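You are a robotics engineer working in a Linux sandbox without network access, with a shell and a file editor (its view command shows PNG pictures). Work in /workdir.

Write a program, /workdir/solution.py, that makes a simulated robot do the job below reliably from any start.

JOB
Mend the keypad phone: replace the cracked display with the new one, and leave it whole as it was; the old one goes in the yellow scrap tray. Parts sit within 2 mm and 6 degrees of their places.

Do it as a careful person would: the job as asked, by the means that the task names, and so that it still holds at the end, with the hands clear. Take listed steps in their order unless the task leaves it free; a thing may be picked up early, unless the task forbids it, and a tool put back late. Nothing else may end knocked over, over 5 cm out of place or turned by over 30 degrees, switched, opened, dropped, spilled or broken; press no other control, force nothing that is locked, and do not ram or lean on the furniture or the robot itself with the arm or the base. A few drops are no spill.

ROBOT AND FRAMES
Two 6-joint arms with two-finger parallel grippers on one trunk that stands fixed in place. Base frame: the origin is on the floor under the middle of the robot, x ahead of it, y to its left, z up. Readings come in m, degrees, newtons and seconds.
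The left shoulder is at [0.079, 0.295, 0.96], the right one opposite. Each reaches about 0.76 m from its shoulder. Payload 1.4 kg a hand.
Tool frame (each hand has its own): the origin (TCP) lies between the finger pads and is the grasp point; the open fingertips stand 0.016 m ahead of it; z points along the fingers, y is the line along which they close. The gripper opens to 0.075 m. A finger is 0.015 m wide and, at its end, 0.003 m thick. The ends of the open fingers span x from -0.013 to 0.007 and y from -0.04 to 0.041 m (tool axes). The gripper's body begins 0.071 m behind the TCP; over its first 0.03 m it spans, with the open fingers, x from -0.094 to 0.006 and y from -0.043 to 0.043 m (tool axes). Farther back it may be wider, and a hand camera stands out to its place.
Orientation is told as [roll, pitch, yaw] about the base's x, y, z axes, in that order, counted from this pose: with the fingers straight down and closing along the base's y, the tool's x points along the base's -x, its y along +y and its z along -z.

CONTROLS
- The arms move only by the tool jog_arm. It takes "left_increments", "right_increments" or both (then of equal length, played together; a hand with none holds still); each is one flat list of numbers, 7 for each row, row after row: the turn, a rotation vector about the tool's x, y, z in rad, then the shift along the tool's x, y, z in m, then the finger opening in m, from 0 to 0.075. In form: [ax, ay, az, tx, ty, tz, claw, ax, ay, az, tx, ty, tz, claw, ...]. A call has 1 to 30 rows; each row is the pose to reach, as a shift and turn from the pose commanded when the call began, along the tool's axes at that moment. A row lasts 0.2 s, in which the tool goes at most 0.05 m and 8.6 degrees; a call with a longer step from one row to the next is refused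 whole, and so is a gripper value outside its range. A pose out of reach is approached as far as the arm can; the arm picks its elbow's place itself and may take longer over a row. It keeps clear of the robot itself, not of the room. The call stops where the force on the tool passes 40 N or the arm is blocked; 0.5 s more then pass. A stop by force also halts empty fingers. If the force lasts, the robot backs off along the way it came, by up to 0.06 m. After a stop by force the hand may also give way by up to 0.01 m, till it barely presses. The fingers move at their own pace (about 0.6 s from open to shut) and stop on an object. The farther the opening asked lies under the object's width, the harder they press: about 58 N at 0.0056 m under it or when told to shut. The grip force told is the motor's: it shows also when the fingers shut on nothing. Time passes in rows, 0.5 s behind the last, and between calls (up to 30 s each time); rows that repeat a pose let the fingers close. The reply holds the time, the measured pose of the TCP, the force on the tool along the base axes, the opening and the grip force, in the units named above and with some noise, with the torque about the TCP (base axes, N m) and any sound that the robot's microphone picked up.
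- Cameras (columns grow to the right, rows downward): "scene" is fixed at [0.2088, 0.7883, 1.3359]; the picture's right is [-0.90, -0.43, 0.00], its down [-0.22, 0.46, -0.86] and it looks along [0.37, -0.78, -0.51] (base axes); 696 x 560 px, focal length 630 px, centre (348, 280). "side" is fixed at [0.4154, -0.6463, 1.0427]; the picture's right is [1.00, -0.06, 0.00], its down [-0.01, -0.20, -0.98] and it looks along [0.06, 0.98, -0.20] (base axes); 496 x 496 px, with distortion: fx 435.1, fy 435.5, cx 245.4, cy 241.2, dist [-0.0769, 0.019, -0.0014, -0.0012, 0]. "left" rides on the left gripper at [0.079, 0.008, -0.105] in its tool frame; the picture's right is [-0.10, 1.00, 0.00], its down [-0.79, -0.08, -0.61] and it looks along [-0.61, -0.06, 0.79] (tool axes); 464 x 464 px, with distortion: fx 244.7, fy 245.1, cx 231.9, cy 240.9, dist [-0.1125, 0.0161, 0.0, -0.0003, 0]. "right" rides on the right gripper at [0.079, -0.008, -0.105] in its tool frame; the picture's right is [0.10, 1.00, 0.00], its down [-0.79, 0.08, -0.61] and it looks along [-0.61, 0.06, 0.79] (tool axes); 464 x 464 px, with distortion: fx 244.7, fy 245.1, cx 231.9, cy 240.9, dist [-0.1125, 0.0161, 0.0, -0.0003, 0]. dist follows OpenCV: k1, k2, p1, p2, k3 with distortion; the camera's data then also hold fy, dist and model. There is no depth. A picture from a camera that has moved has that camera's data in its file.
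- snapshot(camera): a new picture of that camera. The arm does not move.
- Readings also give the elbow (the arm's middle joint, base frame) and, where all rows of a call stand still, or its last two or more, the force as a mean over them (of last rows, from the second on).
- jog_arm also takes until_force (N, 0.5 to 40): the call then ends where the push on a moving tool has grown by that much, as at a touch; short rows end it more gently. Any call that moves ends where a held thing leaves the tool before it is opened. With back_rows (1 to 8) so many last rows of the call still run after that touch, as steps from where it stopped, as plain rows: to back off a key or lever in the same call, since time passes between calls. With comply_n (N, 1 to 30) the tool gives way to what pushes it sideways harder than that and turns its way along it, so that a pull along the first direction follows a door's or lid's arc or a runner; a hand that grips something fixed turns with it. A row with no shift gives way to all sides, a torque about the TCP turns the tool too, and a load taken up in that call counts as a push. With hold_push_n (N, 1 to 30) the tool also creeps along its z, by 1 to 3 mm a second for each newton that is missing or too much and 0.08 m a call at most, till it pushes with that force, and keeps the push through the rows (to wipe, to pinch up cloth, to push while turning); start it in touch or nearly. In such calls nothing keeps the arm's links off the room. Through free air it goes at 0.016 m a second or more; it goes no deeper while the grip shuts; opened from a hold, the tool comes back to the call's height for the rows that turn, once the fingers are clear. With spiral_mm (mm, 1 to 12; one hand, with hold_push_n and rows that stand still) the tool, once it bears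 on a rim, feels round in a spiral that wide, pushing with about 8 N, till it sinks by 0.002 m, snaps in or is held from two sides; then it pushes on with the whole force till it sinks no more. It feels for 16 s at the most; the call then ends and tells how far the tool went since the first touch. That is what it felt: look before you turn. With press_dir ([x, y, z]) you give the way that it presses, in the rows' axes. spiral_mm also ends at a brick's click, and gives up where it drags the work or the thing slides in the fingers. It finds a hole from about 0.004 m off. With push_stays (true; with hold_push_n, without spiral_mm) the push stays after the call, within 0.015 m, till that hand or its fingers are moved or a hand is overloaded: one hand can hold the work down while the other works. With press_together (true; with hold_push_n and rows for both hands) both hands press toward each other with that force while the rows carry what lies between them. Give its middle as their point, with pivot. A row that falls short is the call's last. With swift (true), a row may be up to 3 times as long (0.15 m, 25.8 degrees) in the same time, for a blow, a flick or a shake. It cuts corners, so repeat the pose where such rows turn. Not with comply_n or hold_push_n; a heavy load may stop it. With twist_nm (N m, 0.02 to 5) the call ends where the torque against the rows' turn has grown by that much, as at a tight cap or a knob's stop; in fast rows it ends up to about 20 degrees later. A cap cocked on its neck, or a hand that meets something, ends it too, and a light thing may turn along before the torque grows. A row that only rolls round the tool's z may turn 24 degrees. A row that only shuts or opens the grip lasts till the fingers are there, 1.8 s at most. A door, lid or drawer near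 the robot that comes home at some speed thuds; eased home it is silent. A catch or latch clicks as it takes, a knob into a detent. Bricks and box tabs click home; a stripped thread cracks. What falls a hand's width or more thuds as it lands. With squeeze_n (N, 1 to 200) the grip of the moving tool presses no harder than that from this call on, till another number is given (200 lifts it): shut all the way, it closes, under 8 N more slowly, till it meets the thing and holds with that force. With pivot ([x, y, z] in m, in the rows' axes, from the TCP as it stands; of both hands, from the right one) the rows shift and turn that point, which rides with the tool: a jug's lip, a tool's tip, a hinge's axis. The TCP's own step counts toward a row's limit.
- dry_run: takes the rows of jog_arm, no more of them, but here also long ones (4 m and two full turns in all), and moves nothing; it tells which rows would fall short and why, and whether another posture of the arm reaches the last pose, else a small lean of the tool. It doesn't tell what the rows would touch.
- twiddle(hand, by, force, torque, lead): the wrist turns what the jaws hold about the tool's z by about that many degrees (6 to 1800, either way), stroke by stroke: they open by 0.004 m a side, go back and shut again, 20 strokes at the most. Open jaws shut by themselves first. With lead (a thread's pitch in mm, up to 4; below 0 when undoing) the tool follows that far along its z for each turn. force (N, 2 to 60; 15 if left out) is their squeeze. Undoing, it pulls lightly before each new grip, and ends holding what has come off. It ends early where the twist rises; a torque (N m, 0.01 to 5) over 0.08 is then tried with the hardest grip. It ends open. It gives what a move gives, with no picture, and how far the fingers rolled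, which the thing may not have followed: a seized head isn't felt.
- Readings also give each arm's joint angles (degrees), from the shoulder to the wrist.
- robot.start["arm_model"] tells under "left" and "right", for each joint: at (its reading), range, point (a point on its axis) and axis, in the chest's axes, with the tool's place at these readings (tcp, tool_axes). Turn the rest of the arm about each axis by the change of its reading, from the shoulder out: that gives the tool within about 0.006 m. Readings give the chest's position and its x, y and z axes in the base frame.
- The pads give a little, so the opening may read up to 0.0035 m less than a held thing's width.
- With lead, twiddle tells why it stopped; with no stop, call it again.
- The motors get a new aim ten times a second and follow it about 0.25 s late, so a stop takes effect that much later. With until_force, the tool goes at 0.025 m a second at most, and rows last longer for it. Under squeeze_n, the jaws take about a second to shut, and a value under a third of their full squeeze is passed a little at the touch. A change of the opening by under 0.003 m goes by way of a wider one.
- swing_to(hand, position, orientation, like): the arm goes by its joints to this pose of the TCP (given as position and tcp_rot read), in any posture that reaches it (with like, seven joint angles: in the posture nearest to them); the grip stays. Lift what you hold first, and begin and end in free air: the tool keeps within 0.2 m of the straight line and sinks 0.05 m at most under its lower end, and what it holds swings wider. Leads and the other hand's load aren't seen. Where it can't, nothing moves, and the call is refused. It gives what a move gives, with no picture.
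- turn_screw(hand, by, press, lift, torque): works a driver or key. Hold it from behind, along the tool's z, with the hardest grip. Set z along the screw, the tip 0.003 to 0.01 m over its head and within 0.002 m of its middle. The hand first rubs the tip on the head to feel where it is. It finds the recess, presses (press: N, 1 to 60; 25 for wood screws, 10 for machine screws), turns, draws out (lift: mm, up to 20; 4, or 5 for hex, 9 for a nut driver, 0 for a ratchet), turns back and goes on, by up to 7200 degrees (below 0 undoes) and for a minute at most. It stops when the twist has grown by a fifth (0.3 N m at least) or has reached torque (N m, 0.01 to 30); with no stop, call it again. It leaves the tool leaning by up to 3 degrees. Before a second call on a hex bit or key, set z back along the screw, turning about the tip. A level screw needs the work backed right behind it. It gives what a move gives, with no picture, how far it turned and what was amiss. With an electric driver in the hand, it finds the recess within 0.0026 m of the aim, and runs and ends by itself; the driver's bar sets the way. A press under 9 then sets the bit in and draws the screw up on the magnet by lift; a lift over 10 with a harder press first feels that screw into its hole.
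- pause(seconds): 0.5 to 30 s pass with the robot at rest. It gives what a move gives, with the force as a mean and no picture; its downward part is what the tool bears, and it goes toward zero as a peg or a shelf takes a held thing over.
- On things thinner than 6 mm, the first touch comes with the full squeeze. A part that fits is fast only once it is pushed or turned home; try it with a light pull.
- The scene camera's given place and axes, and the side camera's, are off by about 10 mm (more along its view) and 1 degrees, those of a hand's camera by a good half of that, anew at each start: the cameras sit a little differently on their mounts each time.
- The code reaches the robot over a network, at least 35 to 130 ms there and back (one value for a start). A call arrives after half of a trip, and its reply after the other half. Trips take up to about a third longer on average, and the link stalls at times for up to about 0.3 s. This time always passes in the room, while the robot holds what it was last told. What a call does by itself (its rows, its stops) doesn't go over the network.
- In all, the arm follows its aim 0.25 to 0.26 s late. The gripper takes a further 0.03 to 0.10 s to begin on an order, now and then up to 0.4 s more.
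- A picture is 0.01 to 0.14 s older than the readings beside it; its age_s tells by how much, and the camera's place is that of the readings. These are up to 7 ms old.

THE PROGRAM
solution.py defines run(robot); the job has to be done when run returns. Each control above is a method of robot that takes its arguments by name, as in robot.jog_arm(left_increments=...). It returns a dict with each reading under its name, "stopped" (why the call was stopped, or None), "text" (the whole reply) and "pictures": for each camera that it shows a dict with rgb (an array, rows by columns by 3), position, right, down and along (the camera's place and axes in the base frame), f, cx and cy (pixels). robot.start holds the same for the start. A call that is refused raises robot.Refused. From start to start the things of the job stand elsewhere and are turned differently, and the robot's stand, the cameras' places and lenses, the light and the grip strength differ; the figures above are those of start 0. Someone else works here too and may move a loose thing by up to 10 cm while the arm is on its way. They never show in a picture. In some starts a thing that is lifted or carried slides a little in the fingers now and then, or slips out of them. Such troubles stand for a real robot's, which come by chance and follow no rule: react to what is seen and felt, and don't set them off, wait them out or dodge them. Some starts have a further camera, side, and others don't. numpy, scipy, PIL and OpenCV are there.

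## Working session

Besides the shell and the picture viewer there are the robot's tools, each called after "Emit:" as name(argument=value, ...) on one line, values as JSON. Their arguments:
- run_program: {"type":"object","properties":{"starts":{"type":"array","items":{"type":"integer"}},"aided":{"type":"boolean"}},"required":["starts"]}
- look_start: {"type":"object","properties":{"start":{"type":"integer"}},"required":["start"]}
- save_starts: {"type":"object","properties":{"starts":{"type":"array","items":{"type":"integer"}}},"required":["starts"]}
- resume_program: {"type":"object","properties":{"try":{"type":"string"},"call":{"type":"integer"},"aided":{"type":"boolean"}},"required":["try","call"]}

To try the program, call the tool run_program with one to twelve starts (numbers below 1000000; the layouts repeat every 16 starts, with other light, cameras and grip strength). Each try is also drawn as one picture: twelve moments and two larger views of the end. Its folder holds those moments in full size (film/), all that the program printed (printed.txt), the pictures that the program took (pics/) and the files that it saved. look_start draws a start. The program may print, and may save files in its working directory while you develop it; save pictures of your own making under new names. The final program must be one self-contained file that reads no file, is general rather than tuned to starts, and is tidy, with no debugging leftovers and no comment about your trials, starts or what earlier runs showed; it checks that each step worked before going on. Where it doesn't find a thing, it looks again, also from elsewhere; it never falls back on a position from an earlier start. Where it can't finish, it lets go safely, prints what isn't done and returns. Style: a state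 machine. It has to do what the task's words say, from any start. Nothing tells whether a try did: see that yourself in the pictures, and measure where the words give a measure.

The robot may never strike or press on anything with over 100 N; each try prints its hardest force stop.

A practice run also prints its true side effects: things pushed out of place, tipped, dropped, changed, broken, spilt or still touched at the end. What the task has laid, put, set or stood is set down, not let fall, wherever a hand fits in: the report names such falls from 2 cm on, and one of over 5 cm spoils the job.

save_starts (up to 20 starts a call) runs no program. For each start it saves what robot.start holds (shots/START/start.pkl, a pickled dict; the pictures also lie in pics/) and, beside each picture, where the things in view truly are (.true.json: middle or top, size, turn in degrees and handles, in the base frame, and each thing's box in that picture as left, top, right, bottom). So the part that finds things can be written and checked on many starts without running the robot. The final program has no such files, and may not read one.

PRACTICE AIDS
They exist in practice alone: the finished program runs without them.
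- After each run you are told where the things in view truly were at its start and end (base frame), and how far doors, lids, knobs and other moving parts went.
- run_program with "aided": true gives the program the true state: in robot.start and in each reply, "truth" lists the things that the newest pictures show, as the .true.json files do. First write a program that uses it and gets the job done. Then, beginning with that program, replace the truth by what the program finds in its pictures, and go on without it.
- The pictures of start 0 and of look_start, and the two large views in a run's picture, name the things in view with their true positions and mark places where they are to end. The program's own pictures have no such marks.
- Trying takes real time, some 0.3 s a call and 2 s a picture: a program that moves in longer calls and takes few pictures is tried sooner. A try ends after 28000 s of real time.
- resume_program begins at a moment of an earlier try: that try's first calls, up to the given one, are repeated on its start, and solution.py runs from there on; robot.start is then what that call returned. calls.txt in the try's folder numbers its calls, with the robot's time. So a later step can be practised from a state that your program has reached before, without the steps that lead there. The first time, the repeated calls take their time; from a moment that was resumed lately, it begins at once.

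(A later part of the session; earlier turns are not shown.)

```bash
cd /workdir && cp dev/sol.py dev/sol_v6.py && sed -n 1,420p dev/sol.py
```

```text
"""Mend the keypad phone: swap its cracked display for the new one.

The cover and the display frame (with the keypad on it) are parked on the ribbed mat, the cracked
display goes into the scrap tray, and the new display, the frame and the cover are snapped in.

Lengths are in mm, angles in degrees, and heights count from the bench. A pose is a 4x4 matrix.
A hand's pose is that of the point between its fingertips, unturned when the fingers point down.
"""
from collections import namedtuple
from functools import lru_cache
from itertools import chain, islice, product

import cv2
import numpy as np
from numpy.linalg import inv, norm
from scipy.spatial.transform import Rotation

BENCH = 740.0  # nominal height above the floor; each close look measures it anew


# ---------------------------------------------------------------- poses

def rotation(vector):
    return cv2.Rodrigues(np.radians(np.asarray(vector, float)))[0]


def rigid(turn, place):
    result = np.eye(4)
    result[:3, :3], result[:3, 3] = turn, place
    return result


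def pose(x=0.0, y=0.0, z=0.0, yaw=0.0, pitch=0.0, roll=0.0):
    return rigid(rotation([0, 0, yaw]) @ rotation([0, pitch, 0]) @ rotation([roll, 0, 0]), (x, y, z))


def twist(vector):
    """The pose of a shift (first three numbers) and a rotation vector (last three)."""
    return rigid(rotation(vector[3:]), vector[:3])


def untwist(frame):
    return np.r_[frame[:3, 3], np.degrees(Rotation.from_matrix(frame[:3, :3]).as_rotvec())]


def apply(frame, points):
    return np.asarray(points, float) @ frame[:3, :3].T + frame[:3, 3]


def line(start, goal, stride, least=1):
    """Poses from start to goal, at most stride and 5 degrees apart."""
    step = untwist(inv(start) @ goal)
    count = int(max(least, np.ceil(norm(step[:3]) / stride), np.ceil(norm(step[3:]) / 5)))
    return [start @ twist(step * (i + 1) / count) for i in range(count)]


def yaw_of(frame):
    return np.degrees(np.arctan2(frame[1, 0], frame[0, 0]))


def levelled(frame):
    return pose(*frame[:3, 3], yaw_of(frame))


def heights(*levels):
    return [pose(z=level) for level in levels]


def raised(frame, height):
    return pose(z=height) @ frame


def apart(one, other):
    """Level distance between two poses."""
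    return norm(one[:2, 3] - other[:2, 3])


def from_base(position):
    return 1000 * np.asarray(position, float) - (0, 0, BENCH)


# ---------------------------------------------------------------- what the things look like

# Weights on red, green and blue that grow across an edge, going into the thing.
LIGHT, DARK, RED, GREEN, YELLOW, SLATE = range(6)
COLOURS = np.array([[1 / 3, 1 / 3, 1 / 3], [-1 / 3, -1 / 3, -1 / 3], [1, -.5, -.5],
                    [-.75, 1, -.25], [.5, .5, -1], [-2.05, -.05, 1.95]], np.float32)
UNSEEN = np.nan


def rectangle(x0, x1, y0, y1, radius=0.0):
    """A closed line, counter-clockwise. With a radius, every fourth piece is a straight side."""
    if not radius:
        return [(x0, y0), (x1, y0), (x1, y1), (x0, y1), (x0, y0)]
    centres = rectangle(x0 + radius, x1 - radius, y0 + radius, y1 - radius)[1:]
    points = [(x + radius * np.cos(a), y + radius * np.sin(a)) for k, (x, y) in enumerate(centres)
              for a in np.linspace(k - 1, k, 4) * np.pi / 2]
    return points[-1:] + points


def circle(x, y, radius):
    return [(x + radius * np.cos(a), y + radius * np.sin(a)) for a in np.linspace(0, 2 * np.pi, 13)]


def box(length, width, top, x=0.0, y=0.0, foot=0.0):
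    """The ranges of x, y and z."""
    return np.array([(x - length / 2, x + length / 2), (y - width / 2, y + width / 2), (foot, top)])


def grid(length, width, step=5.0):
    """Points all over a level rectangle about the origin."""
    xs, ys = (np.linspace(-side / 2, side / 2, int(side / step) + 2) for side in (length, width))
    return np.array(list(product(xs, ys, [0])))


def edge(corners, top, colour, foot=None, step=3.0, margin=1.5, without=()):
    """Points along a line with the thing on its left: x, y, top, foot, tangent and colour.

    Where the wall under the line faces the camera, the edge shows at the foot of that wall."""
    rows = []
    for k, (a, b) in enumerate(zip(np.array(corners, float), np.array(corners[1:], float))):
        length = norm(b - a)
        count = 0 if k in without else max(1, int((length - 2 * margin) / step) + 1)
        for along in np.linspace(margin, length - margin, count) if count != 1 else [length / 2]:
            rows.append([*(a + (b - a) * along / length), top, top if foot is None else foot,
                         *((b - a) / length), 0, colour])
    return np.reshape(rows, (-1, 8))


class Shape:
    """The edges of a thing, its bounding box, the boxes it is built of, and those that may hide its edges."""

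    def __init__(self, edges, size, boxes=None, blinds=(), contrast=.7, check=lambda view, frame: True):
        self.edges = np.vstack(edges)
        self.size = np.array(size, float)
        self.boxes = boxes or [box(*size)]
        self.blinds = blinds
        self.contrast = contrast  # the least share of its edges in view that stand out against any ground
        self.check = check  # tells it from things with the same edges
        self.radius = norm(self.edges[:, :2], axis=1).max()
        self.corners = np.array(list(product((-.5, .5), (-.5, .5), (0, 1)))) * self.size

    def outline(self, eye):
        """Places, tangents and colours of the edge points that show from eye."""
        x, y, top, foot, dx, dy = self.edges.T[:6]
        facing = (eye[0] - x) * dy - (eye[1] - y) * dx > np.where(np.isnan(foot), .1 * (eye[2] - top), 0)
        points = np.c_[x, y, np.where(facing, foot, top)]
        shown = ~np.isnan(points[:, 2])
        for blind in self.blinds:
            with np.errstate(all='ignore'):
                cuts = (blind - points[..., None]) / (eye - points)[..., None]
            enter, leave = cuts.min(2).max(1), cuts.max(2).min(1)
            shown &= ~((leave > enter) & (enter > 0))
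        return points[shown], self.edges[shown, 4:7], self.edges[shown, 7].astype(int)

    def rests(self):
        """The ways a fallen thing may lie: flat at some height, or with one side propped up."""
        propped = [pose(z=4 + rise / 2, **{turn: sign * np.degrees(np.arcsin(rise / side))})
                   for rise in (12, 23, 32) for turn, side in zip(('pitch', 'roll'), self.size) for sign in (1, -1)]
        return heights(0, 13, 35, 24) + propped

    def distance(self, point):
        """Level distance of a point, given in the thing's frame, from the bounding box."""
        return norm(np.maximum(np.abs(point[:2]) - self.size[:2] / 2, 0))


def vice_edges():
    x0, x1, side, tab, reach = -92.0, 91.3, 45.0, 11.6, 66.7
    edges = [edge([(tab + 3, -side), (x1, -side), (x1, side), (tab + 3, side)], 9.25, SLATE, UNSEEN, 4, 3),
             edge([(-tab - 3, side), (x0, side), (x0, 12)], 9.25, SLATE, UNSEEN, 4, 3),
             edge([(x0, -12), (x0, -side), (-tab - 3, -side)], 9.25, SLATE, UNSEEN, 4, 3),
             edge([(-58.3, 20.5), (-58.3, -20.5)], 30.5, RED),
             edge(rectangle(-44, 3, -22.3, 22.3), 35, GREEN, without=(1, 3))]
    for sign in (1, -1):
        corners = sign * np.array([(tab, side + 4), (tab, reach), (-tab, reach), (-tab, side + 4)])
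        edges += [edge(corners, 5.15, SLATE, UNSEEN), edge(circle(0, sign * 57.15, 4.85), 8.0, LIGHT)]
    return edges


def cover_edges(base=0.0):
    return [edge(rectangle(-55.6, 56.0, -23.95, 23.95, 7.45), base + 7.8, RED, base + .3, 4, without=(12,)),
            edge(rectangle(12.65, 43.2, -16.65, 16.65)[::-1], base + 9, RED, margin=2),
            edge(rectangle(-43.0, -.5, -16.7, 16.7)[::-1], base + 9, RED, margin=2, without=(2,))]


def frame_edges():
    edges = [edge(rectangle(14.1, 42.5, -15.3, 15.3)[::-1], 5, LIGHT, margin=2),
             edge(rectangle(6, 50.7, -20.3, 20.3), 5, LIGHT, margin=2, without=(3,)),
             edge([(-49.9, 11), (-49.9, -11)], 1, LIGHT)]
    for row, column in product(range(6), (-1, 0, 1)):
        x, y = 7 * row - 39.5, 11 * column
        if row == 4 and column:
            key = rectangle(x - 3.2, x + 3.2, y - 5.15, y + 5.15)
            edges.append(edge(key, 8, GREEN if column > 0 else RED, step=2))
        else:
            outer = np.flatnonzero([column < 0, row == 5, column > 0, row == 0])
            edges.append(edge(rectangle(x - 2.8, x + 2.8, y - 4.8, y + 4.8), 8, LIGHT, None, 5, 2.2, outer))
    return edges


def display_edges():
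    body = [(-17.75, -11), (-17.75, -17.15), (18.55, -17.15), (18.55, 17.15), (-17.75, 17.15), (-17.75, 11)]
    return [edge(body, 4, LIGHT, step=2),
            edge(rectangle(-11.65, 16.5, -15.35, 15.35), 4, DARK, step=2),
            edge(rectangle(-17.75, -13.65, -8.7, 8.7), 4, YELLOW, step=2, without=(3,))]


def mat_edges(length, width):
    return [edge(rectangle(-length / 2, length / 2, -width / 2, width / 2), 2, GREEN, 0, length / 25, 7)]


def tray_edges():
    """A label may cover the middle of a long wall."""
    pieces = [([(-42, -60), (42, -60)], 0, 3.5), ([(50, -53), (50, -39)], 0, 1.5),
              ([(50, -39), (50, 39)], UNSEEN, 4), ([(50, 39), (50, 53)], 0, 1.5)]
    return [edge(sign * np.array(ends), 28, YELLOW, foot, step) for ends, foot, step in pieces for sign in (1, -1)]


def is_cracked(view, frame):
    """Cracks make a bright pattern on the glass of a display, while a glare on whole glass is smooth."""
    points = grid(20, 17, 1.5) + (2, 1.5, 4)
    x, y, grey = *points.T[:2], view.colours(frame, points).mean(1)
    smooth = np.c_[np.ones_like(x), x, y, x * x, x * y, y * y]
    return np.median(np.abs(grey - smooth @ np.linalg.lstsq(smooth, grey, rcond=None)[0])) > 8


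def is_whole(view, frame):
    return not is_cracked(view, frame)


def is_blank(view, frame):
    """The back of a display is plain white."""
    weakest = view.colours(frame, grid(28, 26, 2) + (0, 0, 4)).min(1)
    white = np.median(weakest)
    return white > 160 and np.mean(np.abs(weakest - white) < .12 * white) > .85


Rib = namedtuple('Rib', 'y length width top')
RIBS = Rib(-70.3, 35.4, 27.6, 14), Rib(5.2, 83, 25.8, 14), Rib(78.3, 84, 28.2, 18)
VICE_BOXES = [box(184, 90, 9), box(24, 134, 7), box(144, 50, 31), box(112, 45, 35), box(28, 18, 30, -86)]
VICE_BLINDS = [box(106, 42, 34, foot=10), box(13, 50, 29, -65.5, foot=10), box(13, 50, 29, 65.5, foot=10),
               box(14, 18, 30, -93, foot=12), box(176, 88, 7, -2)]
TRAY_BOXES = [box(100, 120, 4), box(6, 120, 28, 47), box(6, 120, 28, -47),
              box(100, 6, 28, 0, 57), box(100, 6, 28, 0, -57)]
VICE = Shape(vice_edges(), (200, 134, 43), VICE_BOXES, VICE_BLINDS)
CLOSED_PHONE = Shape(vice_edges() + cover_edges(33), VICE.size, VICE_BOXES, VICE_BLINDS, contrast=.6)
RIBBED_MAT = Shape(mat_edges(190, 230)
                   + [edge(rectangle(-r.length / 2, r.length / 2, r.y - r.width / 2, r.y + r.width / 2),
                           r.top, LIGHT, step=4) for r in RIBS], (190, 230, 18),
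                   [box(190, 230, 2)] + [box(r.length, r.width, r.top, 0, r.y) for r in RIBS], contrast=.6)
SPARES_MAT = Shape(mat_edges(90, 90), (90, 90, 14), [box(90, 90, 2), box(27, 27, 14)], contrast=.8)
TRAY = Shape(tray_edges(), (100, 120, 28), TRAY_BOXES, contrast=.82)
COVER = Shape(cover_edges(), (112, 48, 9))
FRAME = Shape(frame_edges(), (100, 40, 8))
OLD_DISPLAY = Shape(display_edges(), (36, 34, 4), contrast=.6, check=is_cracked)
NEW_DISPLAY = Shape(display_edges(), (36, 34, 4), contrast=.6, check=is_whole)
DISPLAY_BACK = Shape([edge(rectangle(-18.15, 18.15, -17.15, 17.15), 4, LIGHT, step=1.5)], (36, 34, 4), check=is_blank)

# The outline of one finger: along the hand's x, outward from the pad, and up from the fingertip.
FINGER = np.array([(-11.2, 13.2, 54.05), (-9.23, 5.71, 30.93), (-6.12, 2.84, .29), (-6.12, 0, .29),
                   (7.29, 0, 1.43), (34.95, 0, 41.92)])
FINGER_ROOT = np.array([(62.7, 0, 82.4), (-12.6, 45, 71.0)])


def fingers(opening):
    rows = []
    for sign in (1, -1):
        corners = (FINGER + (0, opening / 2, 0)) * (1, sign, 1)
        for a, b, count in zip(corners, corners[1:], (12, 12, 1, 6, 14)):
            for along in np.linspace(.12, .88, count) if count > 1 else (.45, .55):
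                point = a + (b - a) * along
                rows.append([*point, point[2], *(sign * (b - a) / norm(b - a)), DARK])
    return Shape([rows], (0, 0, 0), contrast=.6)


# ---------------------------------------------------------------- finding things in pictures

Sighting = namedtuple('Sighting', 'pose matched shown even')  # even: no side of the thing is missing
FLAT = heights(0)


def camera_pose(picture):
    u, _, vt = np.linalg.svd(np.transpose([picture['right'], picture['down'], picture['along']]))
    return rigid(u @ vt, from_base(picture['position']))


def white_balance(picture):
    """Gains that bring the bench and the walls to an even grey."""
    pixels = np.asarray(picture['rgb'], np.float32)[:280].reshape(-1, 3)
    total = pixels.sum(1) + 1
    pale = (total > np.median(total)) & (np.abs(pixels / total[:, None] - 1 / 3).max(1) < .09)
    return 190 / np.median(pixels[pale], 0)


class View:
    """One picture, the pose of its camera, and a mask of what is in the way."""

    def __init__(self, picture, gains):
        self.rgb = np.asarray(picture['rgb'], np.float32) * gains.astype(np.float32)
        self.focal = np.array([picture['f'], picture.get('fy', picture['f'])], float)
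        self.centre = np.array([picture['cx'], picture['cy']], float) - .5
        self.distortion = np.array(picture.get('dist', np.zeros(5)), float)
        self.pose = camera_pose(picture)
        self.mask = np.zeros(self.rgb.shape[:2], np.uint8)

    def project(self, frame, points):
        """Pixels of points given in a frame; those far outside the view land outside the picture."""
        points = apply(inv(self.pose) @ frame, points)
        depth = np.maximum(points[..., 2], norm(points[..., :2], axis=-1) / 2 + 1e-6)
        x, y = points[..., 0] / depth, points[..., 1] / depth
        k1, k2, p1, p2, k3 = self.distortion
        r = x * x + y * y
        gain = 1 + r * (k1 + r * (k2 + r * k3))
        bent = np.stack([x * gain + 2 * p1 * x * y + p2 * (r + 2 * x * x),
                         y * gain + 2 * p2 * x * y + p1 * (r + 2 * y * y)], -1)
        return bent * self.focal + self.centre

    @staticmethod
    def sample(image, pixels, outside=None):
        pixels = pixels.astype(np.float32)
        border = cv2.BORDER_REPLICATE if outside is None else cv2.BORDER_CONSTANT
        return cv2.remap(image, pixels[..., 0], pixels[..., 1], cv2.INTER_LINEAR, None, border, outside or 0)

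    def colours(self, frame, points):
        return self.sample(self.rgb, self.project(frame, points)[None])[0]

    def faces(self, frame):
        """Whether the top of a thing shows; seen edge-on, any shape would fit any line."""
        eye = (inv(frame) @ self.pose)[:3, 3]
        return eye[2] > .25 * norm(eye)

    def masked(self, outlines, border):
        """The mask with these polygons of pixels added, each widened by border."""
        added = np.zeros_like(self.mask)
        for pixels in outlines:
            cv2.fillPoly(added, [np.round(pixels).astype(np.int32)], 255)
        return self.mask | cv2.dilate(added, np.ones((2 * border + 1,) * 2, np.uint8))

    def without(self, things):
        corners = [self.project(thing.pose, thing.shape.corners).astype(np.float32) for thing in things]
        return self.masked([cv2.convexHull(pixels)[:, 0] for pixels in corners], 3)

    def patches(self, colour, height, least, most):
        """Poses at the middles of the patches of a colour whose area, at that height, fits."""
        cell, origin = 4.0, np.array([100.0, -600.0])
        places = np.stack(np.meshgrid(np.arange(180), np.arange(340)), -1) * cell + origin
        pixels = self.project(pose(z=height), np.dstack([places, np.zeros(places.shape[:2])]))
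        rgb = self.sample(self.rgb, pixels, 0)
        strong = rgb @ COLOURS[colour] > {RED: .45, GREEN: .25, YELLOW: .6}[colour] * (rgb.mean(2) + 20)
        if colour == RED:
            strong &= rgb[..., 1] < .62 * rgb[..., 0]
        strong = cv2.morphologyEx(strong.astype(np.uint8), cv2.MORPH_CLOSE, np.ones((5, 5), np.uint8))
        _, _, stats, middles = cv2.connectedComponentsWithStats(strong)
        areas = stats[:, cv2.CC_STAT_AREA] * cell ** 2
        return [pose(*(middles[k] * cell + origin)) for k in np.argsort(-areas)
                if k and least < areas[k] < most][:4]

    def search(self, shape, guess, rest, reach, turn, mask):
        """The likeliest poses within reach and turn of guess, for a thing that has the pose rest on its plane."""
        eye = (inv(guess) @ self.pose)[:3, 3]
        cell = 1.6 * norm(eye) / self.focal[0]
        shifts, rim = int(reach / cell) + 1, int(shape.radius / cell) + 2
        axis = cell * np.arange(-shifts - rim, shifts + rim + 1)
        soft = cv2.GaussianBlur(self.rgb, (0, 0), .8)

        @lru_cache(None)
        def slopes(level, colour):
            pixels = self.project(guess, np.stack(np.meshgrid(axis, axis, [level * cell]), -1)[:, :, 0])
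            down, across = np.gradient(cv2.GaussianBlur(self.sample(soft, pixels) @ COLOURS[colour], (0, 0), .7))
            return (across - 1j * down) * (self.sample(mask, pixels, 255) == 0)

        span, found = 2 * shifts + 1, []
        turns = int(np.ceil(np.radians(turn) * shape.radius / (2 * cell)))
        for yaw in np.linspace(-turn, turn, 2 * turns + 1):
            turned = pose(yaw=yaw) @ rest
            points, tangents, colours = shape.outline(apply(inv(turned), eye))
            points, tangents = apply(turned, points), tangents @ turned[:3, :3].T
            tangents -= (eye - points) * (tangents[:, 2] / (eye - points)[:, 2])[:, None]
            inward = np.exp(1j * np.arctan2(tangents[:, 0], -tangents[:, 1])).astype(np.complex64)
            cells = np.round(points / cell).astype(int) + (rim, rim, 0)
            score = np.zeros((span, span), np.float32)
            for k in range(0, len(points), len(points) // 120 + 1):
                column, row, level = cells[k]
                slope = slopes(level, colours[k])[row:row + span, column:column + span]
                score += np.clip((slope * inward[k]).real, -4, 10)
            row, column = np.unravel_index(score.argmax(), score.shape)
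            found.append((score.max(), guess @ pose((column - shifts) * cell, (row - shifts) * cell) @ turned))
        best = []
        for _, frame in sorted(found, key=lambda item: -item[0]):
            if all(np.abs(apply(frame - other, shape.corners)).max() > 4 * cell for other in best):
                best.append(frame)
            if len(best) == 3:
                break
        return best

    def match(self, shape, frame, span, mask):
        """For each edge point in view: its place, side, normal and pixel, and the picture's edge within span."""
        points, tangents, colours = shape.outline((inv(frame) @ self.pose)[:3, 3])
        pixels = self.project(frame, points)
        shown = self.sample(mask, pixels[None], 255)[0] == 0
        shown &= ((pixels > 3) & (pixels < np.array(mask.shape[::-1]) - 4)).all(1)
        points, tangents, pixels, colours = points[shown], tangents[shown], pixels[shown], colours[shown]
        sides = np.round(np.arctan2(tangents[:, 1], tangents[:, 0]) * 2 / np.pi) % 4
        along = self.project(frame, points + .1 * tangents) - pixels
        along /= norm(along, axis=1, keepdims=True) + 1e-12
        normals = along[:, ::-1] * (1, -1)
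        if not len(points):
            return points, sides, normals, pixels, np.zeros(0)
        steps = np.arange(-span - 1, span + 1.01, .5)
        across = pixels[:, None] + normals[:, None] * steps[:, None]
        rgb = sum(self.sample(self.rgb, across + side * along[:, None]) for side in (-1.5, 0, 1.5)) / 3
        profile = (rgb * COLOURS[colours][:, None]).sum(-1)
        slope, middles = (profile[:, 3:] - profile[:, :-3]) / 1.5, steps[3:] - .75
        peaks = (slope[:, 1:-1] >= slope[:, :-2]) & (slope[:, 1:-1] >= slope[:, 2:]) & (slope[:, 1:-1] > 2.5)
        best = 1 + (peaks * slope[:, 1:-1] * np.exp(-.5 * (middles[1:-1] / span) ** 2)).argmax(1)
        before, peak, after = (slope[np.arange(len(best)), best + k] for k in (-1, 0, 1))
        offsets = middles[best] + .25 * (before - after) / np.minimum(before - 2 * peak + after, -1e-6)
        return points, sides, normals, pixels, np.where(peaks.any(1), offsets, np.inf)

    def fit(self, shape, guess, slack, mask):
```

```bash
cd /workdir && sed -n 420,860p dev/sol.py
```

```text
    def fit(self, shape, guess, slack, mask):
        """Draw the shape onto the picture's edges; slack tells how far each of its six freedoms may go."""
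        change, weight = np.zeros(6), 1 / np.square(slack)
        for span in (5, 4, 3, 2, 2):
            points, _, normals, pixels, offsets = self.match(shape, guess @ twist(change), span, mask)
            hit = np.isfinite(offsets)
            points, normals = points[hit], normals[hit]
            wanted = (pixels[hit] * normals).sum(1) + offsets[hit]
            for _ in range(3):
                errors = np.array([(self.project(guess @ twist(change + step), points) * normals).sum(1) - wanted
                                   for step in .01 * np.eye(7, 6, -1)])
                slopes = (errors[1:] - errors[0]) / .01
                trusted = slopes / (1 + (errors[0] / max(.6, span / 5)) ** 2)
                change -= np.linalg.solve(trusted @ slopes.T + np.diag(weight), trusted @ errors[0] + weight * change)
        _, sides, _, _, offsets = self.match(shape, guess @ twist(change), 2, mask)
        hit = np.abs(offsets) < .8
        even = all(side.size < 8 or side.mean() > .3 for side in (hit[sides == k] for k in range(4)))
        return Sighting(guess @ twist(change), int(hit.sum()), hit.size, even)

    def locate(self, shape, guess, slack, reach, turn, rests=FLAT, mask=None, allow=None, share=.2, sure=.85):
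        """The pose of the shape near guess, or None where not even that share of its edges is found.

        The search goes from rest to rest, and ends once the share sure of the edges in view fits."""
        mask = self.mask if mask is None else mask
        searches = (self.search(shape, guess, rest, reach, turn, mask) for rest in rests)

        def sightings(starts):
            return [s for s in (self.fit(shape, start, slack, mask) for start in starts)
                    if s.even and s.matched > max(shape.contrast * s.shown, share * len(shape.edges))
                    and self.faces(s.pose) and (allow is None or allow(s.pose))]

        good = []
        for found in map(sightings, chain([[guess]], searches)):
            end_for_end = sightings(s.pose @ pose(yaw=180) for s in found) if turn == 180 else []
            good = sorted(good + found + end_for_end, key=lambda s: s.shown - 3 * s.matched)
            if good and good[0].matched > sure * good[0].shown:
                break
        return good[0].pose if good else None


# ---------------------------------------------------------------- the robot

TOOL = rigid(np.diag([-1, 1, -1]), (0, 0, 15))  # the TCP in the frame of the fingertips
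JOINTS = [0, 1, 3, 4, 5, 6]  # the readings that belong to real joints
UPRIGHT = np.array([0, 1, 1, 1, 0, 0], bool)  # the joints that move the hand in the arm's plane
FRICTION = np.array([.22, .6, .35, .4, .35, .35])  # by how much a moving joint trails its aim
STIFFNESS = np.array([1.4, 1.4, 1.4, .17, .17, .17])  # N m for each degree that it trails

# A stretched arm sags and shakes, and a leaning hand brings its camera down to the bench.
Margin = namedtuple('Margin', 'elbow spare lean')  # least bend, least way to a joint's stop, most lean
MOST_ROLL = 58  # the hand is slim at its sides
MARGINS = AMPLE, FAIR, BARE = Margin(52, 8, 33), Margin(44, 5, 36), Margin(36, 3, 38)


class Setback(Exception):
    """A move did not go as meant."""


class Link:
    """Passes calls to the robot and counts the catches that snap shut, less those that pop open."""

    def __init__(self, robot):
        self.robot, self.catches = robot, 0
        self.gains = {name: white_balance(picture) for name, picture in robot.start['pictures'].items()}

    def call(self, name, **arguments):
        reply = getattr(self.robot, name)(**arguments)
        for text in reply['text'].splitlines():
            if text.startswith('heard'):
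                self.catches += text.count('snap') - text.count('pop')
        return reply

    def picture(self, camera):
        return self.call('snapshot', camera=camera)['pictures'][camera]


class Arm:
    """Kinematics, from the arm model that the robot tells."""

    def __init__(self, start, side):
        model = start['arm_model'][side]
        chest = rigid(np.transpose(start['chest axes']), from_base(start['chest position']))
        self.zero = np.array(model['at'], float)[JOINTS]
        self.limits = np.array(model['range'], float)[JOINTS].T
        self.points = apply(chest, 1000 * np.array(model['point'])[JOINTS])
        self.axes = np.array(model['axis'])[JOINTS] @ chest[:3, :3].T
        self.axes /= norm(self.axes, axis=1, keepdims=True)
        tip = chest @ rigid(np.transpose(model['tool_axes']), 1000 * np.array(model['tcp'])) @ inv(TOOL)
        self.tip = twist(untwist(tip))

    def forward(self, joints):
        """The hand's pose, and its motion for one degree of each joint."""
        frame, points, axes = np.eye(4), [], []
        for point, axis, angle in zip(self.points, self.axes, joints - self.zero):
            points.append(apply(frame, point))
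            axes.append(frame[:3, :3] @ axis)
            turn = rotation(axis * angle)
            frame = frame @ rigid(turn, point - turn @ point)
        frame = frame @ self.tip
        return frame, np.c_[np.radians(np.cross(axes, frame[:3, 3] - points)), axes].T

    def inverse(self, goal, joints):
        """The joint angles for a pose, or None where it is out of reach, as when the elbow comes straight."""
        scale = np.array([1, 1, 1, 5, 5, 5])
        for _ in range(30):
            frame, motion = self.forward(joints)
            error = scale * untwist(rigid(goal[:3, :3] @ frame[:3, :3].T, (goal - frame)[:3, 3]))
            if norm(error) < .005:
                return joints
            if joints[2] < 12:
                break
            motion = motion * scale[:, None]
            step = np.linalg.solve(motion.T @ motion + .02 * np.eye(6), motion.T @ error)
            joints = np.clip(joints + step * min(1, 20 / np.abs(step).max()), *self.limits)
        return None


class Hand:
    """One arm with its gripper and camera. Its readings are corrected by what the camera sees."""

    def __init__(self, link, side):
        self.link, self.side = link, side
        start = link.robot.start
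        self.arm = Arm(start, side)
        self.home = pose(270, 370 if side == 'left' else -320, 200)
        self.lean, self.rise = np.eye(3), 0.0  # corrections; the lean turns with the arm about its shoulder
        self.read(start)
        self.aim, self.opening, self.holding = self.reading, 75.0, None
        view = View(start['pictures'][side], link.gains[side])
        self.nominal_mount = inv(self.reading) @ view.pose
        slack = (10, 10, 10, .6, .6, .6)
        tips = view.locate(fingers(self.width), self.reading, slack, 24, 0, heights(*range(-24, 25, 8)), sure=1)
        self.mount = self.nominal_mount if tips is None else inv(tips) @ view.pose

    def read(self, reply):
        self.angles = reply[self.side + '_joint angles']
        self.width = 1000 * reply[self.side + '_width']
        turn = Rotation.from_euler('xyz', reply[self.side + '_tcp_rot'], degrees=True).as_matrix()
        self.reading = rigid(turn, from_base(reply[self.side + '_position'])) @ pose(z=-TOOL[2, 3])

    def bearing(self, frame):
        """The turn about the vertical with which the arm points at a pose."""
        x, y = frame[:2, 3] - self.arm.points[0, :2]
        return rotation([0, 0, np.degrees(np.arctan2(y, x))])

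    def corrected(self, frame, lean, rise):
        bearing = self.bearing(frame)
        return rigid(bearing @ lean @ bearing.T @ frame[:3, :3], frame[:3, 3] + (0, 0, rise))

    @property
    def pose(self):
        return self.corrected(self.reading, self.lean, self.rise)

    @property
    def joints(self):
        near = np.array(self.angles, float)[JOINTS]
        exact = self.arm.inverse(self.reading, near)
        return near if exact is None else exact

    def solve(self, goal, near):
        return self.arm.inverse(self.corrected(goal, self.lean.T, -self.rise), near)

    def reaches(self, goal, margin=AMPLE):
        pitch, roll = np.degrees(np.abs([np.arctan2(goal[2, 0], goal[2, 2]), np.arcsin(goal[2, 1])]))
        joints = self.solve(goal, self.arm.zero) if pitch < margin.lean and roll < MOST_ROLL else None
        return joints is not None and joints[2] > margin.elbow and np.abs(joints - self.arm.limits).min() > margin.spare

    def view(self, picture=None):
        picture = picture or self.link.picture(self.side)
        view = View(picture, self.link.gains[self.side])
        self.reading = view.pose @ inv(self.nominal_mount)
        view.pose = self.pose @ self.mount
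        finger = np.r_[FINGER, FINGER_ROOT] + (0, self.width / 2, 0)
        outlines = [view.project(self.pose, finger * (1, sign, 1)) for sign in (1, -1)]
        view.mask = view.masked(outlines, 1)
        view.mask[int(min(outline[-2, 1] for outline in outlines)):] = 255
        return view

    def level(self, view, seen):
        """Correct the hand's height and lean by a thing that lies flat on the bench; give its true pose."""
        relative, upward = inv(self.pose) @ seen, self.bearing(self.pose).T @ seen[:3, 2]
        self.lean = rotation(np.degrees(np.cross(upward, (0, 0, 1)))) @ self.lean
        self.rise -= (self.pose @ relative)[2, 3]
        view.pose = self.pose @ self.mount
        return levelled(self.pose @ relative)

    def anchor_aim(self):
        """Tell the arm to go where it stands, since a stop or a release may shift its aim unseen."""
        self.aim = self.reading
        turn = Rotation.from_matrix(self.aim[:3, :3]).as_euler('xyz', degrees=True)
        place = ((self.aim @ TOOL)[:3, 3] + (0, 0, BENCH)) / 1000
        try:
            self.read(self.link.call('swing_to', hand=self.side, position=place.tolist(),
                                     orientation=turn.tolist(), like=list(self.angles)))
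        except self.link.robot.Refused:
            pass

    def send(self, aims, **options):
        """Play these aims, one a row."""
        aims = [aim for start, goal in zip([self.aim] + aims, aims) for aim in line(start, goal, 35)]
        for first in range(0, len(aims), 30):
            rows, batch = [], aims[first:first + 30]
            for aim in batch:
                step = untwist(inv(self.aim @ TOOL) @ aim @ TOOL)
                rows += [*np.radians(step[3:]), *(step[:3] / 1000), self.opening / 1000]
            reply = self.link.call('jog_arm', **{self.side + '_increments': [float(v) for v in rows]}, **options)
            self.read(reply)
            self.aim = batch[-1]
            if reply['stopped']:
                self.anchor_aim()
                raise Setback(f'the arm stopped: {reply["stopped"]}')
            if self.holding and abs(self.width - self.holding.hold.width) > 3.5:
                raise Setback(f'the {self.holding.name} left the fingers')

    def follow(self, path, fine=False):
        """Go through these poses, each joint's aim leading by as much as friction holds it back.

        In a fine move the sideways joints get there early and are shaken free of their friction."""
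        joints = [self.joints]
        for goal in path:
            joints.append(self.solve(goal, joints[-1]))
            if joints[-1] is None:
                raise Setback('a pose is out of reach')
        joints, count = np.array(joints), len(path)
        aims = joints[1:] + FRICTION * np.clip(np.diff(joints, axis=0) * count / .25, -1, 1)
        if fine:
            rows = np.arange(1, count + 1)
            shake = (-1.0) ** rows * (1.7 - 1.3 * rows / count) * (rows < count)
            aims = np.where(UPRIGHT, aims, joints[np.minimum(2 * rows, count)] + np.outer(shake, FRICTION))
        self.send([self.arm.forward(aim)[0] for aim in aims])

    def move(self, goal, stride=12):
        self.follow(line(self.pose, goal, stride))

    def creep(self, goal):
        self.follow(line(self.pose, goal, max(1.5, norm((goal - self.pose)[:3, 3]) / 16), 7), fine=True)

    def nudge(self, shift):
        self.send(line(self.aim, pose(*shift) @ self.aim, 2, 2))

    def press(self, force, wiggle=0.0):
        """Push straight down with this force, and circle the aim by wiggle."""
        joints = self.joints
        torques = -force * np.degrees(self.arm.forward(joints)[1][2]) / 1000
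        aim = self.arm.forward(joints + torques / STIFFNESS)[0]
        circling = [pose(wiggle * np.cos(a), wiggle * np.sin(a)) @ aim for a in np.arange(8) * np.pi / 2]
        self.send(line(self.aim, aim, 4) + (circling + [aim] if wiggle else []))

    def relax(self):
        self.press(-.5)

    def touch_down(self):
        """Sink with a light push until something bears the hand, and rest there."""
        for _ in range(20):
            height = self.pose[2, 3]
            self.press(5)
            if self.pose[2, 3] > height - 1.5:
                break
        self.relax()

    def grip(self, opening, squeeze=None):
        self.opening = opening
        self.send([self.aim] * 2, **({'squeeze_n': squeeze} if squeeze else {}))

    def still_holds(self):
        """Shut the fingers again, since a stop may have halted them, and see whether they meet the part."""
        try:
            self.grip(self.opening)
        except Setback:
            return False
        return True


# ---------------------------------------------------------------- the things on the bench

class Fixture:
    """A thing that lies flat on the bench. It is spotted by a patch: colour, height and range of area."""

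    def __init__(self, name, shape, patch, share=.4):
        self.name, self.shape, self.patch, self.pose = name, shape, patch, None
        self.share = share  # so many of its edges tell how it is turned

    def distance(self, frame):
        return self.shape.distance((inv(self.pose) @ frame)[:3, 3])


# A way to hold a part: where along it and how turned, the least, best and most height of the fingertips
# above its bottom, and the fingers' opening when they come, hold and leave, and as it is asked of them.
Hold = namedtuple('Hold', 'x turn least depth most coming width leaving asked')
COVER_HOLDS = Hold(0, 0, .8, 4.2, 6.3, 66, 47.2, 66, 35), Hold(-18, 0, -3, 4.5, 7, 15, 26.8, 15, 33)
FRAME_HOLDS = Hold(18, 0, 0, 2.7, 4, 53, 39.1, 53, 27), Hold(27, 0, -3, 1.5, 3.5, 14, 24.5, 14, 31)
CROSSWISE = Hold(0, 90, -3, 1.5, 3, 44, 35, 42, 23)
OLD_HOLDS = Hold(0, 0, -3, 1.7, 3, 42, 33, 39, 21), CROSSWISE
NEW_HOLDS = Hold(0, 0, .3, 2.1, 3.1, 42, 33, 39, 21), CROSSWISE


class Part:
    """A part of the phone. Its place is kept relative to the fixture or the hand that bears it.

    Only its first hold will do in the phone; the other, from within or crosswise, is for tight places."""

    def __init__(self, name, sides, holds, seat, squeeze, clear):
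        self.name, self.sides, self.holds = name, sides, holds
        self.shape, self.hold = sides[0], holds[0]
        self.seat = seat  # its pose in the vice
        self.squeeze = squeeze
        self.clear = clear  # the height above its seat from which on nothing touches it
        self.base, self.offset, self.fast = None, np.eye(4), False

    @property
    def pose(self):
        return self.base.pose @ self.offset

    def put(self, base, frame):
        self.base, self.offset, self.fast = base, inv(base.pose) @ frame, False

    def fasten(self, vice):
        self.base, self.offset, self.fast = vice, self.seat, True


def grip_pose(hold, tilt=0, turn=0):
    """The hand's pose in the part's frame, with the fingers tilted forward."""
    return pose(hold.x, 0, hold.depth + 6.7 * abs(np.sin(np.radians(tilt))), hold.turn + turn, -tilt)


# ---------------------------------------------------------------- the job

Step = namedtuple('Step', 'part fixture')
Choice = namedtuple('Choice', 'tilt hand grip')

HIGH, LOW = 63, 48  # heights of the fingertips on their way: over the phone, and elsewhere
TILTS = (0, 4, 8, 12, 16, 20, 24, 28, -10, -20, -30)
PUSHES = (6, 9, 12)  # rising forces with which a part is pushed home
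MOST_TRIES = 14  # for each step
NEAR = (6, 6, 4, 1.5, 1.5, 4)  # slack of a fit: a fixture seen from close by
FAR = (20, 20, 15, 3, 3, 6)  # a fixture seen from afar
LYING = (6, 6, 3, 2, 2, 6)  # a part that lies where it was put
PINCHED = (4, 4, 3, .7, .7, 4)  # such a part, when the fingers have just shut on it
FALLEN = (8, 8, 10, 12, 12, 8)  # a part that may lie anyhow
HELD = (4, 1, 3, 1, 5, 2)  # a part between the fingers
CLOSE_AREAS = [(8, 3, heights(0, 5, -5))]  # reach, turn and heights of the search for a fixture
WIDE_AREAS = [(35, 10, heights(0, 7, -7, 14, -14, 21, -21)), (120, 35, heights(0, 10, -10))]


class Job:
    """The state machine. Each state is a method that returns the next state, or None at the end."""

    def __init__(self, robot):
        self.link = Link(robot)
        self.hands = [Hand(self.link, 'left'), Hand(self.link, 'right')]
        self.hand = self.hands[0]
        self.vice = Fixture('phone', CLOSED_PHONE, (RED, 40, 1500, 11000))
        self.mat = Fixture('ribbed mat', RIBBED_MAT, (GREEN, 2, 12000, 60000))
        self.spares = Fixture('spares mat', SPARES_MAT, (GREEN, 2, 2500, 11000))
        self.tray = Fixture('scrap tray', TRAY, (YELLOW, 14, 3000, 24000), share=.65)
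        self.fixtures = [self.vice, self.mat, self.spares, self.tray]
        self.cover = Part('cover', [COVER], COVER_HOLDS, pose(0, 0, 33), 45, 11)
        self.frame = Part('display frame', [FRAME], FRAME_HOLDS, pose(0, 0, 35), 35, 6)
        self.old = Part('cracked display', [OLD_DISPLAY, DISPLAY_BACK], OLD_HOLDS, pose(26, 0, 35), 25, 4)
        self.new = Part('new display', [NEW_DISPLAY, DISPLAY_BACK], NEW_HOLDS, pose(26, 0, 35), 25, 4)
        self.parts = [self.cover, self.frame, self.old, self.new]
        self.steps = [Step(self.cover, self.mat), Step(self.frame, self.mat), Step(self.old, self.tray),
                      Step(self.new, self.vice), Step(self.frame, self.vice), Step(self.cover, self.vice)]
        self.tries = 0
        self.misses = []  # the holds that failed on the part where it lies now
        self.grip = None  # the hand's planned pose in the frame of the part
        self.margins = MARGINS  # those that are good enough for putting the part down
        self.stopover = None  # a free place beside a fixture, where one grip cannot do the whole way

    def run(self):
        state = self.survey
        while state:
            try:
                state = state()
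            except (Setback, self.link.robot.Refused) as setback:
                print(f'Setback: {setback}.')
                self.tries += 1
                state = None if state == self.finish else self.recover if self.tries < MOST_TRIES else self.finish
        for step in self.steps:
            print(f'Not done: the {step.part.name} is not put in its place on the {step.fixture.name}.')

    @property
    def part(self):
        return self.steps[0].part

    # ---- seeing

    def placed_parts(self):
        return [part for part in self.parts if part.base]

    def loose_parts(self):
        """Those that lie about, other than the one in turn."""
        return [part for part in self.placed_parts() if part is not self.part and not part.fast]

    def extent(self):
        """The nearest and the farthest x of the things on the bench."""
        xs = [apply(fixture.pose, fixture.shape.corners)[:, 0] for fixture in self.fixtures]
        return np.min(xs), np.max(xs)

    def gap(self, points):
        """The least height of these points over the bench and all that is on it, save the part in turn."""
        gaps = [points[:, 2]]
        for thing in self.fixtures + [part for part in self.placed_parts() if part is not self.part]:
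            x, y, z = apply(inv(thing.pose), points).T
            gaps += [z[(x0 < x) & (x < x1) & (y0 < y) & (y < y1)] - top
                     for (x0, x1), (y0, y1), (_, top) in thing.shape.boxes]
        return np.concatenate(gaps).min()

    def nearest_fixture(self, frame):
        return min(self.fixtures, key=lambda fixture: fixture.distance(frame))

    def spot(self, view, fixture):
        """Look for a fixture all over the picture."""
        mask = view.without([self.hand.holding] if self.hand.holding else [])
        for guess in view.patches(*fixture.patch):
            seen = view.locate(fixture.shape, guess, FAR, fixture.shape.radius / 2, 90,
                               mask=mask, share=fixture.share, sure=1)
            if seen is not None:
                eye, ray = view.pose[:3, 3], (seen - view.pose)[:3, 3]
                fixture.pose = pose(*(eye - ray * eye[2] / ray[2]), yaw_of(seen))
                return True
        return False

    def wide_views(self):
        """Views of the whole bench, each from another place."""
        for camera in ('scene', 'side'):
            if camera in self.link.gains:
                yield View(self.link.picture(camera), self.link.gains[camera])
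        for y in (150, 330, -30, -200):
            outlook = pose(370, y, 180)
            hands = [self.hand] if self.hand.holding else self.hands
            hand = next((hand for hand in hands if hand.reaches(outlook)), None)
            if hand:
                self.use(hand)
                self.travel(outlook)
                yield hand.view()

    def look(self, widely=False):
        """Take a picture with the working hand, and find the held part and the nearest fixture in it."""
        hand = self.hand
        view = hand.view()
```

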